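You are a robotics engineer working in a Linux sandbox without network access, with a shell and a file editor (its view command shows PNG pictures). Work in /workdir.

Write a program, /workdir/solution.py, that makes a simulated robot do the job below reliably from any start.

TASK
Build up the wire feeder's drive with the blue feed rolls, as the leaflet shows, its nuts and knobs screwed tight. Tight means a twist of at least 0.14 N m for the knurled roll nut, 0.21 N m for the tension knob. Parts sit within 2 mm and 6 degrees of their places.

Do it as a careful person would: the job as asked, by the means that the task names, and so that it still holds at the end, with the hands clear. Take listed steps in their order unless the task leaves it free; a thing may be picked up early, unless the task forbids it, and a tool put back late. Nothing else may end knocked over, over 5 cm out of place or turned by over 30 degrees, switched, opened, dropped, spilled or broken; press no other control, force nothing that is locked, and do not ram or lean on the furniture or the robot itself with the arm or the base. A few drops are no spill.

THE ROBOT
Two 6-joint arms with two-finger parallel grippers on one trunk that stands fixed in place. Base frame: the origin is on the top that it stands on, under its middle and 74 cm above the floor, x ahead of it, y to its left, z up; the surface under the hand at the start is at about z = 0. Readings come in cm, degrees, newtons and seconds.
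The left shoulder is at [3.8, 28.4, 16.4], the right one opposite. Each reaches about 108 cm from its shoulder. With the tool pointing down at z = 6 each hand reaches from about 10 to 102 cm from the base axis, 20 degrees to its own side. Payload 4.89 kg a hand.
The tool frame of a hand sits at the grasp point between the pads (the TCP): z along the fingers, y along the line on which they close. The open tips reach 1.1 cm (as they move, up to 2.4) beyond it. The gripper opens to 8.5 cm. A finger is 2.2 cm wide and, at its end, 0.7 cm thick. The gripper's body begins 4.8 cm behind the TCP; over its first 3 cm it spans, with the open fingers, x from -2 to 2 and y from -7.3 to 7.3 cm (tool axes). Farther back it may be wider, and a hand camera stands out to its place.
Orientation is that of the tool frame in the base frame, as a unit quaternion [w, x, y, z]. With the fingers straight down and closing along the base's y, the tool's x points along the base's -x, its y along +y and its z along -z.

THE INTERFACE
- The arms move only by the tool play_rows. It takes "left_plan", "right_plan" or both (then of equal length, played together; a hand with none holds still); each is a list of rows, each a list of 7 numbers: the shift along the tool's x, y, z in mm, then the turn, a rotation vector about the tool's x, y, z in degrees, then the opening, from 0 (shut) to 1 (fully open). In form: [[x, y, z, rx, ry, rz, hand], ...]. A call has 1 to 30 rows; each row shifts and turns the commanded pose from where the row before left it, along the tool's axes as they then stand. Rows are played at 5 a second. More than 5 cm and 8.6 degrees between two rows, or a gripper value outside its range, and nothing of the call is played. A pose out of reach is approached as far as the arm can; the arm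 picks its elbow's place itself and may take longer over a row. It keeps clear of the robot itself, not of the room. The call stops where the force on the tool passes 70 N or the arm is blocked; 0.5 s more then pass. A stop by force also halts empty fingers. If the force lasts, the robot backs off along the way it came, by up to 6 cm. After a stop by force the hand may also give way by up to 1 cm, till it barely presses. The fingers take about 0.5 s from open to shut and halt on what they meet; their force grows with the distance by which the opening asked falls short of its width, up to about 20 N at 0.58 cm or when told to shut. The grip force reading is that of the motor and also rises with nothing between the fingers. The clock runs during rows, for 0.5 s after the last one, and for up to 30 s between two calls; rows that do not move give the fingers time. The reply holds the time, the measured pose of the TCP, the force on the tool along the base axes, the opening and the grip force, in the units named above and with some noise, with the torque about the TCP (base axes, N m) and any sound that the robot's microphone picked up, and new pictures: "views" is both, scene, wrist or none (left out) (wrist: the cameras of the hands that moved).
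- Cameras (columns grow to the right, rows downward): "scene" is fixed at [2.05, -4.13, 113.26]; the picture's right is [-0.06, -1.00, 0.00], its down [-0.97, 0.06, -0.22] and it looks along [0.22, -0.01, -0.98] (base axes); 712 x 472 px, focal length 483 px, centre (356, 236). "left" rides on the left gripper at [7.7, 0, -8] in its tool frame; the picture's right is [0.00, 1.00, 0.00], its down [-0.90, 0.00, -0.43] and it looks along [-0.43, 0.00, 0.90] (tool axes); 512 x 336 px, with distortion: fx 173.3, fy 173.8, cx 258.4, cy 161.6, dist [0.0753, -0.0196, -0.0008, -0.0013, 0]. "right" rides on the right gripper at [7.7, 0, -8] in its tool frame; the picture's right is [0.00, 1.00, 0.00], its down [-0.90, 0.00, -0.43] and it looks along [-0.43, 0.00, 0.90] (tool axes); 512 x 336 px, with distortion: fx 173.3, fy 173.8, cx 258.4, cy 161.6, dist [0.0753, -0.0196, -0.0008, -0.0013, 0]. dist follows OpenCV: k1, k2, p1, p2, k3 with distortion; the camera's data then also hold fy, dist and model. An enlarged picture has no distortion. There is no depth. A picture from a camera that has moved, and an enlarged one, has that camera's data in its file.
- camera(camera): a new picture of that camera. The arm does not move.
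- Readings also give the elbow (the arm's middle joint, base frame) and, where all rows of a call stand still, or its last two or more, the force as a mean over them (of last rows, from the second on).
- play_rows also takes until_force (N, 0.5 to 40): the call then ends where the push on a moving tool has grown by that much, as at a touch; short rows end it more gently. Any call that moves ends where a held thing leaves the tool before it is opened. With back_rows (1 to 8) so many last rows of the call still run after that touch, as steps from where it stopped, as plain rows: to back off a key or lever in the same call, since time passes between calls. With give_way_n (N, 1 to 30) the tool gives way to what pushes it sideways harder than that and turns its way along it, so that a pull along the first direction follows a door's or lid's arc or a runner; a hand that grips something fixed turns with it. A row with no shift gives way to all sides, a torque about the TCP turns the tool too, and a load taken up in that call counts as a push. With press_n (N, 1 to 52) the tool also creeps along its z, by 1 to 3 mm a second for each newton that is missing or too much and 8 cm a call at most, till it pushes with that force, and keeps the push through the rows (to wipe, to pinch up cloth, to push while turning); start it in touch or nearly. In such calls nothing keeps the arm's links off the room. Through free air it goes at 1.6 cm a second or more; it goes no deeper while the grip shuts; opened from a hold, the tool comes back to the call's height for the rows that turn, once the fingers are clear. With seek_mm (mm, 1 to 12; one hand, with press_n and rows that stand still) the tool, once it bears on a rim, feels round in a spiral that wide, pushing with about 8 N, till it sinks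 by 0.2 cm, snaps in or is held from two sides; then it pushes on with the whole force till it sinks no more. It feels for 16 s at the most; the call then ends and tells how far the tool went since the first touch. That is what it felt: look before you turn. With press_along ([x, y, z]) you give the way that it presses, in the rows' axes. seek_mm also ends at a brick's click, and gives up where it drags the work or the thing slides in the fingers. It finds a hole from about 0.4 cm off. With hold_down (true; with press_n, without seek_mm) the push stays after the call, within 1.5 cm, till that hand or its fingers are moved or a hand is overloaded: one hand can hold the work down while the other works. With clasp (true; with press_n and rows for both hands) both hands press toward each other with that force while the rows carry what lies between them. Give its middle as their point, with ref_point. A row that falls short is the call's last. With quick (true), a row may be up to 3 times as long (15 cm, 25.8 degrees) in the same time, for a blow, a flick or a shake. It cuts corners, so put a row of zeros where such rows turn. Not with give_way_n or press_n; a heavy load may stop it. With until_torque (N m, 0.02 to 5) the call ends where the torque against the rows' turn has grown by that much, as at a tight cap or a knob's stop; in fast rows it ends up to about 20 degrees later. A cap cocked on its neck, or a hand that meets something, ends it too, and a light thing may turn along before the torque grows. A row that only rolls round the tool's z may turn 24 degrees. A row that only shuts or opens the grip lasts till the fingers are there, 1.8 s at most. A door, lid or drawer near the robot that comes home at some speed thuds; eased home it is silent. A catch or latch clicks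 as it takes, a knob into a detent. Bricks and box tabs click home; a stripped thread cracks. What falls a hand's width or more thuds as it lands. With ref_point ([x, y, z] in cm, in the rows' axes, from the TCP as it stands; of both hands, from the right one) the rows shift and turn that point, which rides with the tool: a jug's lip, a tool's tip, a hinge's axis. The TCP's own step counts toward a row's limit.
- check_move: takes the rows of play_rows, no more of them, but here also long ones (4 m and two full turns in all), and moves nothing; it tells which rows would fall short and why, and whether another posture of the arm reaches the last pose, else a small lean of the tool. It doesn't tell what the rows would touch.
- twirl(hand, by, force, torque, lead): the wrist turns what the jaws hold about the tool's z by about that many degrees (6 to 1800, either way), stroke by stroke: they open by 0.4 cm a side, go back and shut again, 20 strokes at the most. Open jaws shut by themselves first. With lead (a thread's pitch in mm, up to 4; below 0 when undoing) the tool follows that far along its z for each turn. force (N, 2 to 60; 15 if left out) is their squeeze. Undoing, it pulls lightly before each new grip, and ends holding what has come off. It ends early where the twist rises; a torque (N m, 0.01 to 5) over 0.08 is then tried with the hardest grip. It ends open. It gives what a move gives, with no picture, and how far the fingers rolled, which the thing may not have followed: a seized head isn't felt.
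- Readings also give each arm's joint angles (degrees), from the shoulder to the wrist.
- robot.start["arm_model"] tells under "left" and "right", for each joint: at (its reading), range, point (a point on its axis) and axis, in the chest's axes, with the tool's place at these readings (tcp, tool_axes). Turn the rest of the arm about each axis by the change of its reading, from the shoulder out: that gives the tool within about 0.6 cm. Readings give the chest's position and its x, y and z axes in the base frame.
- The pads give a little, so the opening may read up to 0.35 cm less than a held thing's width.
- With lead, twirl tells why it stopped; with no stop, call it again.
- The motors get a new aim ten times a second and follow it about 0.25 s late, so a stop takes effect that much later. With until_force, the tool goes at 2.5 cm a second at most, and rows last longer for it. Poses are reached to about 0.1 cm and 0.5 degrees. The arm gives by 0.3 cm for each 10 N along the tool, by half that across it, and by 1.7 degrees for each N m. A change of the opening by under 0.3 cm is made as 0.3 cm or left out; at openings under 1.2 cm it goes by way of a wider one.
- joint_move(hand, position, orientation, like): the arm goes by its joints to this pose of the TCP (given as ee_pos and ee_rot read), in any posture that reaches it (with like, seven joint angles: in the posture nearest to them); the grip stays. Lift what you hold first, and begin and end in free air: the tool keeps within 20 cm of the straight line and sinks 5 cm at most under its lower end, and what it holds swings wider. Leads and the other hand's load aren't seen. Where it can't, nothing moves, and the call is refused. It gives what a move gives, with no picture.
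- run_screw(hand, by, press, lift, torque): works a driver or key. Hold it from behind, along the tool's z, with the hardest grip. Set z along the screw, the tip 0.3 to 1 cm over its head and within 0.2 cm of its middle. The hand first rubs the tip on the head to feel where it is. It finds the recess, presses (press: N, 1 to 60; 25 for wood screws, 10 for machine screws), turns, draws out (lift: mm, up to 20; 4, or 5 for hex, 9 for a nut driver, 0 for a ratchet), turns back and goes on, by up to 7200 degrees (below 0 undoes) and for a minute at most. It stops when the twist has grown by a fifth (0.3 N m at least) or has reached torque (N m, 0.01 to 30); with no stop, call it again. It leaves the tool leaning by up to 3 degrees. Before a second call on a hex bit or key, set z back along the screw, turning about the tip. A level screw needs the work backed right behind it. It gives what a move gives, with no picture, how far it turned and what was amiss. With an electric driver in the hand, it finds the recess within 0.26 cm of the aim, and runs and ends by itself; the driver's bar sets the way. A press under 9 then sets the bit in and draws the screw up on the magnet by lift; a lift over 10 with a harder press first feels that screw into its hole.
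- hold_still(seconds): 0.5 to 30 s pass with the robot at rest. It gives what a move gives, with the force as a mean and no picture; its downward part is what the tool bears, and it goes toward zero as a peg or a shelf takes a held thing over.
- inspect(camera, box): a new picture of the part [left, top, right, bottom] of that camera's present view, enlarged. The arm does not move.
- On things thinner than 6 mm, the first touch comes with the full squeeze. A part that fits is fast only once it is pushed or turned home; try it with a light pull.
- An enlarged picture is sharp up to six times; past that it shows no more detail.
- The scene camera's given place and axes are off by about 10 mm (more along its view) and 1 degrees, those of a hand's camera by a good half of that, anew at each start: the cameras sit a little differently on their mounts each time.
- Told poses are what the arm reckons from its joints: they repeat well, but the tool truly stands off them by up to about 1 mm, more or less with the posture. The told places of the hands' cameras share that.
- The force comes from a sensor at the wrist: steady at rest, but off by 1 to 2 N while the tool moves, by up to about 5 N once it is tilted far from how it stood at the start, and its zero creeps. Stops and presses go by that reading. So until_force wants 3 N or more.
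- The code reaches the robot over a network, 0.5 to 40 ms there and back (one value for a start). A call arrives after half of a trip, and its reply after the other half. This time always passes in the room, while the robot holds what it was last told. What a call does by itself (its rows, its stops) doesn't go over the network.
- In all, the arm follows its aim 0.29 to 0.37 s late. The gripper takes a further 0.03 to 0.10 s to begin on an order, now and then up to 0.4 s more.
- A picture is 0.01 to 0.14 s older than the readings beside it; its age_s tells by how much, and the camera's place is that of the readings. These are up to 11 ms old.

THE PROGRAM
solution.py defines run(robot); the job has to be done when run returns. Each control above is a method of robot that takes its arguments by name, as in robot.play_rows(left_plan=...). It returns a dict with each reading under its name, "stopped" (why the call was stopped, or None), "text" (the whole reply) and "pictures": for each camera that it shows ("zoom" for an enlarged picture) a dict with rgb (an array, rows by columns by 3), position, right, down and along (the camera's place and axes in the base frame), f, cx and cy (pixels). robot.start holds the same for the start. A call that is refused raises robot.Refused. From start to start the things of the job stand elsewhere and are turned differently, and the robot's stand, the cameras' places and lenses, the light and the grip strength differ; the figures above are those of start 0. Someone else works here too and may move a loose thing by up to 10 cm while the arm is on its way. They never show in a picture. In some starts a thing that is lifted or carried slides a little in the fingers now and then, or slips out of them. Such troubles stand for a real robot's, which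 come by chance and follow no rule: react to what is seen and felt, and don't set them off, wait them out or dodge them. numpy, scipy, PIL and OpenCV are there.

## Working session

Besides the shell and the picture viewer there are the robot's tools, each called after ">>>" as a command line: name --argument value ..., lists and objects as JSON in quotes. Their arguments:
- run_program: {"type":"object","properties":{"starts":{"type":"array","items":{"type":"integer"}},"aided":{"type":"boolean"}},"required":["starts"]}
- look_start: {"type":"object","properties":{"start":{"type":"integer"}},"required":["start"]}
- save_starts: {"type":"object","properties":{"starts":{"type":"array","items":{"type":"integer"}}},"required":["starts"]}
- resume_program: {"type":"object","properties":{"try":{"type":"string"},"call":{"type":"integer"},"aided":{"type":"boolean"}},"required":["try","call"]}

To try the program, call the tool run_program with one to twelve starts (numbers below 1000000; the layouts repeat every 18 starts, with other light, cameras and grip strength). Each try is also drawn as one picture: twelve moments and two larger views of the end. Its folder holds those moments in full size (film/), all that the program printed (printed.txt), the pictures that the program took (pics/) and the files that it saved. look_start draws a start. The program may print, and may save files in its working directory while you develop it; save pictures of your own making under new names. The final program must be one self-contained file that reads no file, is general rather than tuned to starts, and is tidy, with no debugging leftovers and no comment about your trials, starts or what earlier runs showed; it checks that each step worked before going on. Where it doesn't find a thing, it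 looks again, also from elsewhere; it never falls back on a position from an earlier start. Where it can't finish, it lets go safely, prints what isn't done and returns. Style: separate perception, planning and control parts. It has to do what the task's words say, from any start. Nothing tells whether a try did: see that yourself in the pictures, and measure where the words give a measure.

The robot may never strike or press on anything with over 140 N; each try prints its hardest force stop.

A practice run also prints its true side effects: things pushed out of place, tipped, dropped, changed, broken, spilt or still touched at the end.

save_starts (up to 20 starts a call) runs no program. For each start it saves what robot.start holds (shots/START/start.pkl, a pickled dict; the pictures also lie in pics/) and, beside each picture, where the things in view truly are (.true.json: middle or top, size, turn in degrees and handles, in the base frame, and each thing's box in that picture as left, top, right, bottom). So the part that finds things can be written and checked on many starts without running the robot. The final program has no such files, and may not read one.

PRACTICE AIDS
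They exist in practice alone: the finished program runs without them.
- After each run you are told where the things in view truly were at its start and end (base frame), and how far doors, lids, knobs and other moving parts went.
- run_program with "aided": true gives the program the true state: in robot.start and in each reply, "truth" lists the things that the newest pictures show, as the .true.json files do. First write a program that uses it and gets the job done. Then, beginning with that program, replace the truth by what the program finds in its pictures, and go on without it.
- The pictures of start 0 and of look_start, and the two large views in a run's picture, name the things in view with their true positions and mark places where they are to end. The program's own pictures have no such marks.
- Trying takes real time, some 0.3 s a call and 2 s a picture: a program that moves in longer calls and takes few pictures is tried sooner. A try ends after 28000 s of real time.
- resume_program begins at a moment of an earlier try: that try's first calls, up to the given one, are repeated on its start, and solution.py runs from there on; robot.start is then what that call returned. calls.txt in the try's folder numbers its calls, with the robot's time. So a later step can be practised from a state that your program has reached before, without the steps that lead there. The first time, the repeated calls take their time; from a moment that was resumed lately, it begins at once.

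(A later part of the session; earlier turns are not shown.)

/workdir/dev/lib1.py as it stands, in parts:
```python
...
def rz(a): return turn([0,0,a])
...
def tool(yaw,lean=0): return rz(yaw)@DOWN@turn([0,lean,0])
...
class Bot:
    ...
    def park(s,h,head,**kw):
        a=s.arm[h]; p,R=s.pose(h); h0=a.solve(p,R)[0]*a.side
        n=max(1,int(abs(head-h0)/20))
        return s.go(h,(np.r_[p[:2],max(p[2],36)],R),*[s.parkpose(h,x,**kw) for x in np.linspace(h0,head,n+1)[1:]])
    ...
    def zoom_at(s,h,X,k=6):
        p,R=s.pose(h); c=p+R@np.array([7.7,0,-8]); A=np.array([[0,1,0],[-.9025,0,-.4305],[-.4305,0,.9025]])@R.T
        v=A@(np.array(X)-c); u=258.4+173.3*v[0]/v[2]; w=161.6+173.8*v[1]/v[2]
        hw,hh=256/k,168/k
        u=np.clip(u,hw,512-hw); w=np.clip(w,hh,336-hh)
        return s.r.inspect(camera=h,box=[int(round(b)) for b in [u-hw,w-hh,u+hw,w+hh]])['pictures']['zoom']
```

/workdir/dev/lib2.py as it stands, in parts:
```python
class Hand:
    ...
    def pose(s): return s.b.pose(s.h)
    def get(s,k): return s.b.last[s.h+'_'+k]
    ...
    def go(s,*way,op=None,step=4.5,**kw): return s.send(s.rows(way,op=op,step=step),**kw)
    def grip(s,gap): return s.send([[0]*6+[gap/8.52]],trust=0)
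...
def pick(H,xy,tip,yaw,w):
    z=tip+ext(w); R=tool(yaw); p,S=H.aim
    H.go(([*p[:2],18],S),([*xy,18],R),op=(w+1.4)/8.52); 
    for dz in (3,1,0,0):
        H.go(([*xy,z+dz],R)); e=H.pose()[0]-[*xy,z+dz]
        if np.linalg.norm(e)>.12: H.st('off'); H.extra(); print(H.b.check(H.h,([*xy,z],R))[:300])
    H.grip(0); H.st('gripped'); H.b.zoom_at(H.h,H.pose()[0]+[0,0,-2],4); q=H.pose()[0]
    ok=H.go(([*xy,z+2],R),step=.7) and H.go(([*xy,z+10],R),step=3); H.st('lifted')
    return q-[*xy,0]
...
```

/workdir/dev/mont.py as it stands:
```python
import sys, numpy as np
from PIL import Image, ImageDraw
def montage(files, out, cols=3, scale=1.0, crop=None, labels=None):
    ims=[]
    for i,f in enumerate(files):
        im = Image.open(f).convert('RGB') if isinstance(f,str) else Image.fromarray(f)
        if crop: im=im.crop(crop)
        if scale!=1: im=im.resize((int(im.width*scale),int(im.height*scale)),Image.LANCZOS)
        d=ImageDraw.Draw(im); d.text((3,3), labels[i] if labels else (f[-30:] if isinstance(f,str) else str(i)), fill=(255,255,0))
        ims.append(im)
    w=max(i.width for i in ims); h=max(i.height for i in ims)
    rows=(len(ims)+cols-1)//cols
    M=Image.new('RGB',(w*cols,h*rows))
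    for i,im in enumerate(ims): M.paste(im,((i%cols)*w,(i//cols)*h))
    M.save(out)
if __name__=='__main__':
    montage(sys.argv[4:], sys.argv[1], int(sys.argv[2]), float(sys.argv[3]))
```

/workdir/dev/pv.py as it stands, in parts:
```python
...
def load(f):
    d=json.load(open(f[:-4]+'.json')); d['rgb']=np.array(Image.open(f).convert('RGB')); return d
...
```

>>> resume_program --try "runs/019_start0" --call 115 --aided true

```text
start 0: the program ran to its end; ended at 445 s after 193 calls; force stops 0; side effects: none; picture: runs/020_start0/film.png
truly, at the start (base frame, cm): drive pinion middle [44.5, 15.1, 1.2], turned 15.0 degrees; brass wire guide middle [30.9, -32.5, 2.0], turned -113.0 degrees; carrier gear middle [20.3, 5.6, 1.3], turned 46.0 degrees; blue feed roll middle [52.0, 28.6, 0.7], turned 106.0 degrees; pressure arm middle [34.1, 29.8, 1.5], turned 11.0 degrees; carrier gear middle [43.7, -28.6, 1.3], turned 80.0 degrees; blue feed roll middle [29.6, -49.6, 0.7], turned -42.0 degrees; pressure arm middle [45.6, -12.0, 1.5], turned -73.0 degrees; knurled roll nut middle [25.3, 19.9, 0.9], turned -39.0 degrees; tension knob middle [16.1, 23.3, 1.3], turned 2.0 degrees; knurled roll nut middle [18.8, -4.6, 0.9], turned -111.0 degrees; tension knob middle [15.1, -18.9, 1.3], turned -85.0 degrees; feeder leaflet middle [62.2, -9.2, 13.3], turned -91.0 degrees; red feed roll middle [33.5, 17.5, 0.7], turned -90.0 degrees
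truly, at the end (base frame, cm): drive pinion middle [26.5, -10.0, 6.2], turned 30.0 degrees; brass wire guide middle [31.0, -10.0, 7.0], turned -90.0 degrees; carrier gear middle [29.0, -6.6, 6.3], turned 49.0 degrees; pressure arm middle [33.8, -13.4, 6.5], turned -90.0 degrees; carrier gear middle [29.0, -13.4, 6.3], turned 72.0 degrees; blue feed roll middle [29.6, -49.6, 0.7], turned -42.0 degrees; pressure arm middle [45.6, -12.0, 1.5], turned -73.0 degrees; knurled roll nut middle [29.0, -6.6, 8.6], turned -39.0 degrees; tension knob middle [16.1, 23.3, 1.3], turned 2.0 degrees; knurled roll nut middle [18.8, -4.6, 0.9], turned -111.0 degrees; tension knob middle [35.5, -15.6, 9.2], turned 59.0 degrees; red feed roll middle [33.5, -37.5, 0.7], turned -90.0 degrees; feeder leaflet middle [62.2, -9.2, 13.3], turned -91.0 degrees; red feed roll middle [33.5, 17.5, 0.7], turned -90.0 degrees
8] -89.8 F [-1.5, -0.7, -1.4] M [0.05, -0.22, 0.02] g 2.01 stopped in row 24 (left hand): the force on the tool changed by as much as was asked; the commanded pose now l
foot 5.01
press     289 [ 35.54 -16.1    8.27] -89.8 F [-3.3, 1.9, 9.5] M [0.16, -0.16, 0.02] g 2.01 
foot 5.0
[('pressu', [33.8, -13.4, 6.5], -90.0, 0)]
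gripped   299 [ 15.1  -18.94   3.19] -84.8 F [-2.1, -0.4, 0.3] M [0.05, -0.3, 0.03] g 2.87 
lifted    302 [ 15.08 -18.85  13.21] -84.8 F [-1.7, 0.0, -0.1] M [0.0, -0.24, -0.01] g 2.87 
   err [-0.17  0.37 -0.1 ]
 down     310 [ 35.52 -15.61  11.93] 90.3 F [-2.0, -0.6, 0.1] M [0.16, -0.29, 0.02] g 2.87 stopped in row 6 (left hand): the force on the tool changed by as much as was asked; the commanded pose now li
foot 8.74
press     312 [ 35.53 -15.61  11.93] 90.3 F [-2.8, 3.8, 5.3] M [0.18, -0.25, 0.02] g 2.87 
foot 8.74
turn 240  316 [ 35.48 -15.62  11.86] -150.1 F [-1.7, 0.7, 3.8] M [0.03, -0.15, 0.03] g 2.84 
pull      319 [ 35.48 -15.62  11.86] -149.9 F [-1.1, -0.2, -5.2] M [0.0, -0.2, -0.02] g 2.84 
[('knurle', [29.0, -6.6, 8.6], -39.0, 0), ('tensio', [35.5, -15.6, 9.9], -150.0, 0)]
turn 480  330 [ 35.61 -15.57  11.84] -150.0 F [0.2, 2.0, -0.2] M [-0.01, -0.55, 0.04] g 2.84 
turn 720  341 [ 35.54 -15.59  11.83] -150.1 F [-1.3, 3.5, 0.6] M [0.0, -0.18, 0.04] g 2.87 
turn 960  352 [ 35.55 -15.61  11.71] -150.1 F [-1.2, 2.6, -0.2] M [-0.02, -0.19, 0.04] g 2.87 
[('knurle', [29.0, -6.6, 8.6], -39.0, 0), ('tensio', [35.5, -15.6, 9.7], -150.0, 0)]
turn 1200 364 [ 35.5  -15.59  11.64] -150.0 F [0.1, -1.2, -3.0] M [0.11, -0.07, -0.01] g 2.84 
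turn 1428 376 [ 35.5  -15.6   11.69] -138.1 F [-1.0, -0.3, 0.2] M [0.08, -0.17, 0.03] g 2.87 
turn 1680 389 [ 35.52 -15.61  11.58] -149.9 F [-1.5, 0.1, 0.3] M [0.0, -0.25, 0.04] g 2.87 
[('knurle', [29.0, -6.6, 8.6], -39.0, 0), ('tensio', [35.5, -15.6, 9.4], -150.0, 0)]
turn 1920 400 [ 35.52 -15.6   11.46] -150.0 F [-0.5, 4.5, -0.1] M [-0.1, -0.11, 0.04] g 2.87 
turn 2148 411 [ 35.57 -15.54  11.47] -138.1 F [-1.3, 2.3, 0.0] M [0.06, -0.31, 0.03] g 2.87 
turn 2162 418 [ 35.51 -15.68  11.44] 87.9 F [-1.4, -0.7, -0.2] M [0.04, -0.17, -0.08] g 2.87 stopped in row 3 (left hand): the torque grew by the amount asked; the commanded pose is now the measured one
88.1 -0.02; 85.4 0.05; 82.3 0.08; 79.3 0.09; 76.4 0.1; 73.4 0.1; 70.6 0.11; 67.4 0.21; 64.7 0.23; 61.5 0.25; 58.9 0.27; 55.9 0.28; 
[('brass ', [31.0, -10.0, 7.0], -90.0, 0), ('knurle', [29.0, -6.6, 8.6], -39.0, 0), ('tensio', [35.5, -15.6, 9.2], 59.0, 0)]
```

```bash
cd /workdir; head -n 20 runs/020_start0/printed.txt | cut -c1-230
```

```text
turn 143  139 [29.   -6.59 11.11] -143.7 F [-3.0, -0.2, 4.7] M [0.21, -0.28, 0.04] g 2.57 
pull      141 [29.   -6.59 11.11] -143.7 F [-1.3, 2.1, -1.7] M [0.11, -0.33, 0.03] g 2.57 
[('knurle', [29.0, -6.6, 9.1], 177.0, 0)]
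turn 383  154 [29.07 -6.58 11.01] -144.3 F [-1.3, 1.5, -0.7] M [0.2, -0.27, 0.04] g 2.57 
turn 623  165 [29.04 -6.59 11.02] -144.1 F [-1.3, 1.7, -0.1] M [0.29, -0.21, 0.02] g 2.57 
turn 864  175 [29.02 -6.59 11.05] -144.3 F [0.4, 2.4, -0.9] M [0.15, -0.37, 0.01] g 2.52 
[('knurle', [29.0, -6.6, 8.9], 173.0, 0)]
turn 1104 186 [29.07 -6.58 10.94] -144.1 F [-0.7, 2.0, 0.2] M [0.11, -0.2, 0.02] g 2.52 
turn 1344 197 [29.04 -6.6  10.95] -144.1 F [0.6, 3.8, 0.5] M [-0.02, -0.31, 0.01] g 2.52 
turn 1584 208 [29.06 -6.57 10.81] -144.1 F [1.2, 2.5, 0.1] M [-0.02, -0.44, 0.04] g 2.52 
[('knurle', [29.0, -6.6, 8.7], 171.0, 0)]
turn 1824 219 [29.05 -6.6  10.73] -143.8 F [2.5, 2.0, -0.2] M [0.05, -0.17, 0.04] g 2.52 
turn 2064 231 [29.09 -6.58 10.77] -144.0 F [2.0, 2.3, -0.1] M [0.07, -0.22, -0.01] g 2.52 
turn 2139 239 [28.97 -6.64 10.66] 20.7 F [-0.7, -0.3, -0.4] M [0.13, -0.17, -0.15] g 2.52 stopped in row 8 (left hand): the torque grew by the amount asked; the commanded pose is now the measured one
21.0 -0.11; 18.2 0.12; 15.1 0.09; 12.5 0.19; 9.6 0.22; 6.3 0.17; 3.4 0.23; 0.5 0.2; -2.7 0.14; -5.6 0.18; -8.5 0.16; -11.7 0.11; 
[('brass ', [31.0, -10.0, 7.0], -90.0, 0), ('knurle', [29.0, -6.6, 8.6], -39.0, 0)]
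gripped   274 [36.42 31.99  3.27] 11.0 F [-0.8, -0.5, 0.2] M [0.07, -0.21, 0.01] g 2.01 
lifted    276 [36.4  31.97 13.29] 11.0 F [-1.3, -0.4, -2.8] M [0.09, -0.22, 0.0] g 2.01 
   err [0.42 0.17 0.2 ]
 down     287 [ 35.53 -16.08   8.28] -89.8 F [-1.5, -0.7, -1.4] M [0.05, -0.22, 0.02] g 2.01 stopped in row 24 (left hand): the force on the tool changed by as much as was asked; the commanded pose now l
```

```bash
cd /workdir
cat > dev/e7.py <<'EOF'
def run(robot):
    b=Bot(robot); b.park('right',150); H=Hand(b,'left'); G=Hand(b,'right'); log=[]
    c=np.array([34.1,29.8,0])+rz(11)@[0,1.7,0]
    d=rz(135)@[-1,0,0]; P=np.array([42,4,24.])
    for n,xy,tip,yaw,w in (('pinion',(44.5,15.1),1.3,-15,2),('gear',(20.3,5.6),1.5,1,2.28),('roll',(52,28.6),.3,0,3.9),('nut',(25.3,19.9),.6,0,2.6),('arm',(c+rz(11)@[2.65,0,0])[:2],1,11,2),('knob',(15.1,-18.9),1.3,-85,2.9),('guide',(30.9,-32.5),2.6,-113,1.2)):
        o=pick(H,xy,tip,yaw,w); H.go((P,tool(60)),(P,tool(135)),(P,tool(135,90)))
        if H.get('finger_gap')>.5:
            b.park('right',20,z=42); G=Hand(b,'right'); X=P+d*o[2]
            for k,dz in((-7.7,14),(6,8),(10,1)):
                G.go((X+d*k+[0,0,dz+1],tool(135))); log.append(dict(tag=n,pic=b.zoom_at('right',X-d,5),hand=H.pose(),o=o))
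            G.go((X+d*8+[0,0,18],tool(135))); b.park('right',150,z=42)
        else: print(n,'LOST')
        H.go((P,tool(135)),(P,tool(60)),([*xy,16],tool(yaw)),([*xy,o[2]+.1],tool(yaw))); H.grip(w+1); H.go(([*xy,16],tool(yaw)))
    pickle.dump(log,open('log.pkl','wb'))
EOF
sed -i "s/H.grip(0); H.st('gripped'); H.b.zoom_at(H.h,H.pose()\[0\]+\[0,0,-2\],4);/H.grip(0);/; s/; H.st('lifted')//; s/if np.linalg.norm(e)>.12/if np.linalg.norm(e)>.25/" dev/lib2.py
cat dev/lib1.py dev/lib2.py dev/e7.py > solution.py
```

```text
(no output)
```

>>> run_program --starts '[0]' --aided true

```text
start 0: the program ran to its end; ended at 327 s after 144 calls; force stops 0; side effects: none; picture: runs/021_start0/film.png
truly, at the start (base frame, cm): drive pinion middle [44.5, 15.1, 1.2], turned 15.0 degrees; brass wire guide middle [30.9, -32.5, 2.0], turned -113.0 degrees; carrier gear middle [20.3, 5.6, 1.3], turned 46.0 degrees; blue feed roll middle [52.0, 28.6, 0.7], turned 106.0 degrees; pressure arm middle [34.1, 29.8, 1.5], turned 11.0 degrees; carrier gear middle [43.7, -28.6, 1.3], turned 80.0 degrees; blue feed roll middle [29.6, -49.6, 0.7], turned -42.0 degrees; pressure arm middle [45.6, -12.0, 1.5], turned -73.0 degrees; knurled roll nut middle [25.3, 19.9, 0.9], turned -39.0 degrees; tension knob middle [16.1, 23.3, 1.3], turned 2.0 degrees; knurled roll nut middle [18.8, -4.6, 0.9], turned -111.0 degrees; tension knob middle [15.1, -18.9, 1.3], turned -85.0 degrees; feeder leaflet middle [62.2, -9.2, 13.3], turned -91.0 degrees; red feed roll middle [33.5, 17.5, 0.7], turned -90.0 degrees
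truly, at the end (base frame, cm): drive pinion middle [43.4, 11.5, 1.2], turned 32.0 degrees; brass wire guide middle [30.6, -32.8, 2.0], turned -122.0 degrees; carrier gear middle [19.8, 6.9, 1.3], turned 46.0 degrees; blue feed roll middle [50.9, 30.1, 0.7], turned 109.0 degrees; pressure arm middle [33.6, 5.1, 1.5], turned -56.0 degrees; carrier gear middle [43.7, -28.6, 1.3], turned 80.0 degrees; blue feed roll middle [29.6, -49.6, 0.7], turned -42.0 degrees; pressure arm middle [45.6, -12.0, 1.5], turned -73.0 degrees; knurled roll nut middle [25.1, 20.8, 0.9], turned -42.0 degrees; tension knob middle [16.1, 23.3, 1.3], turned 2.0 degrees; knurled roll nut middle [18.8, -4.6, 0.9], turned -111.0 degrees; tension knob middle [14.1, -17.3, 1.3], turned -85.0 degrees; red feed roll middle [33.5, -37.5, 0.7], turned -90.0 degrees; feeder leaflet middle [62.2, -9.2, 13.3], turned -91.0 degrees
pinion LOST
guide LOST
```

```bash
cd /workdir; python3 dev/mont.py out/a.png 3 1 runs/021_start0/pics/*zoom.png; ls runs/021_start0
```

```text
calls.txt
film
film.png
log.pkl
pics
printed.txt
solution.py
```

View /workdir/out/a.png

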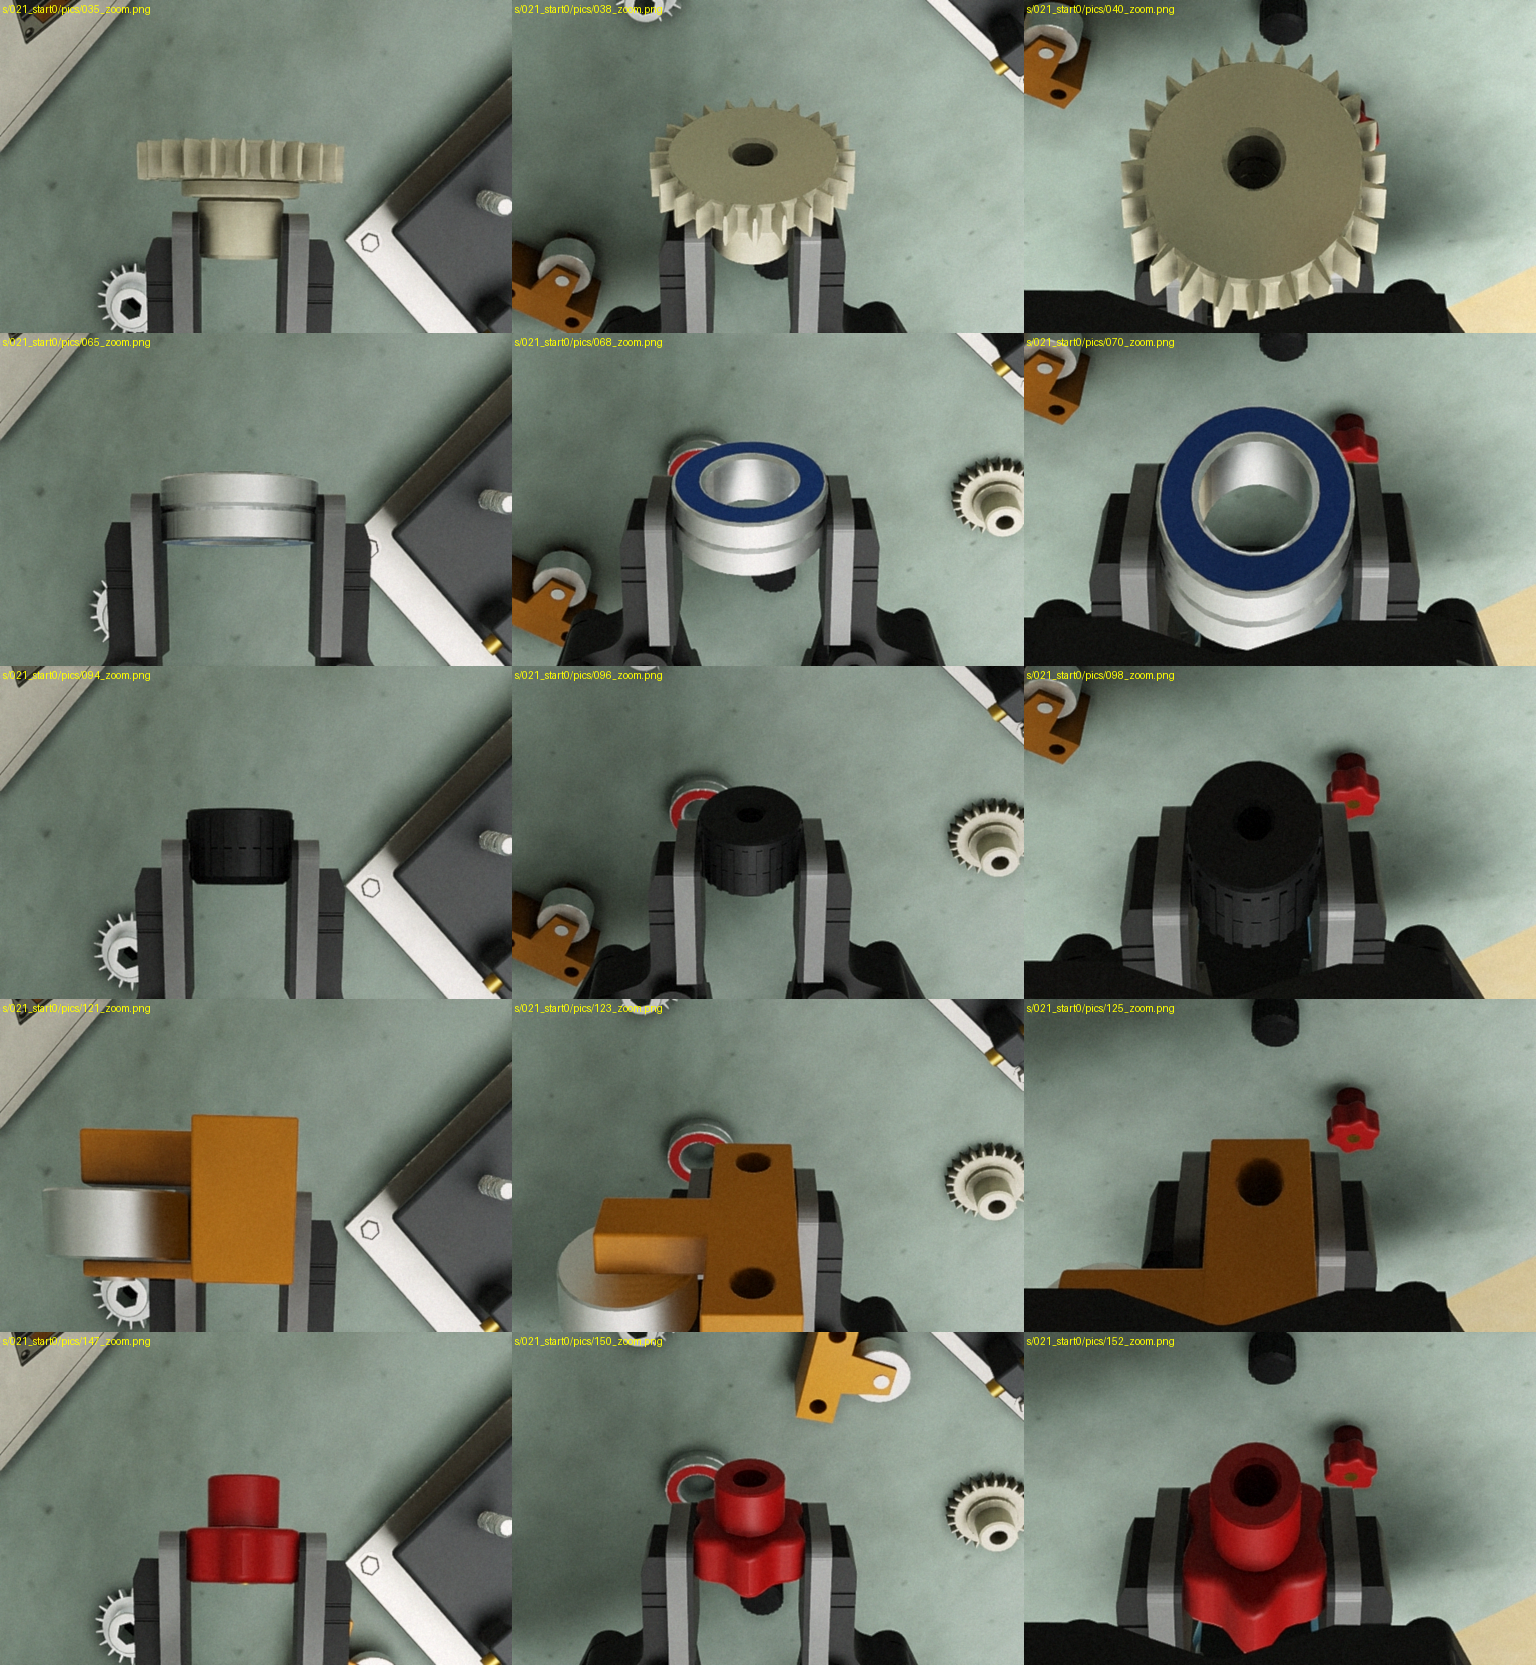

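```bash
cd /workdir
python3 dev/mont.py out/a.png 4 0.9 $(ls runs/008_start4/pics/*zoom.png | head -8) $(ls runs/008_start13/pics/*zoom.png | head -4); python3 - <<'EOF'
import pickle,numpy as np
L=pickle.load(open('/workdir/runs/021_start0/log.pkl','rb')); p=L[0]['pic']; print({k:(v if k!='rgb' else v.shape) for k,v in p.items()})
s=pickle.load(open('/workdir/shots/0/start.pkl','rb')); print(s.keys()); print({k:(v if k!='rgb' else v.shape) for k,v in s['pictures']['left'].items()}); print(s['arm_model']['left'])
EOF
```

```text
{'position': array([44.57,  1.06, 47.19]), 'right': array([-0.7031, -0.711 , -0.0071]), 'down': array([-0.6443,  0.6328,  0.4294]), 'along': array([-0.3007,  0.3066, -0.9031]), 'f': 870.8, 'cx': 255.1, 'cy': 529.3, 'age_s': 0.047, 'rgb': (333, 512, 3)}
dict_keys(['stopped', 'text', 'time_s', 'left_ee_pos', 'left_ee_rot', 'left_contact_force', 'left_moment', 'left_finger_gap', 'left_gripper_force', 'left_joint angles', 'left_elbow', 'right_ee_pos', 'right_ee_rot', 'right_contact_force', 'right_moment', 'right_finger_gap', 'right_gripper_force', 'right_joint angles', 'right_elbow', 'chest position', 'chest axes', 'pictures', 'arm_model'])
{'position': array([44.35, 20.83, 41.43]), 'right': array([-3.e-04,  1.e+00,  0.e+00]), 'down': array([9.023e-01, 4.000e-04, 4.310e-01]), 'along': array([ 4.310e-01,  2.000e-04, -9.023e-01]), 'f': 173.3, 'cx': 258.4, 'cy': 161.6, 'fy': 173.8, 'dist': array([ 0.0753, -0.0196, -0.0008, -0.0013,  0.    ]), 'model': 'radial', 'age_s': 0.036, 'rgb': (336, 512, 3)}
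{'at': [9.3, -0.42, 0.0, 92.2, 91.82, 90.0, 9.33], 'range': [[-170.0, 170.0], [-95.0, 112.0], [0.0, 0.0], [2.0, 164.0], [-66.0, 273.0], [-170.0, 170.0], [-175.0, 175.0]], 'point': [[6.0, 42.0, 0.0], [3.77, 28.38, 0.0], [3.77, 28.38, 0.0], [5.58, 41.36, 42.5], [44.25, 35.03, 41.28], [42.19, 22.49, 41.28], [52.07, 20.88, 31.29]], 'axis': [[0.0, 0.0, -1.0], [0.1616, 0.9869, 0.0], [0.0, 0.0, 0.0], [0.1616, 0.9869, 0.0], [-0.1616, -0.9869, 0.0], [0.9869, -0.1616, 0.0006], [-0.0006, 0.0001, 1.0]], 'slides': [False, False, False, False, False, False, False], 'tcp': [52.08, 20.87, 17.09], 'tool_axes': [[-1.0, -0.0004, -0.0006], [-0.0004, 1.0, -0.0001], [0.0006, -0.0001, -1.0]]}
```

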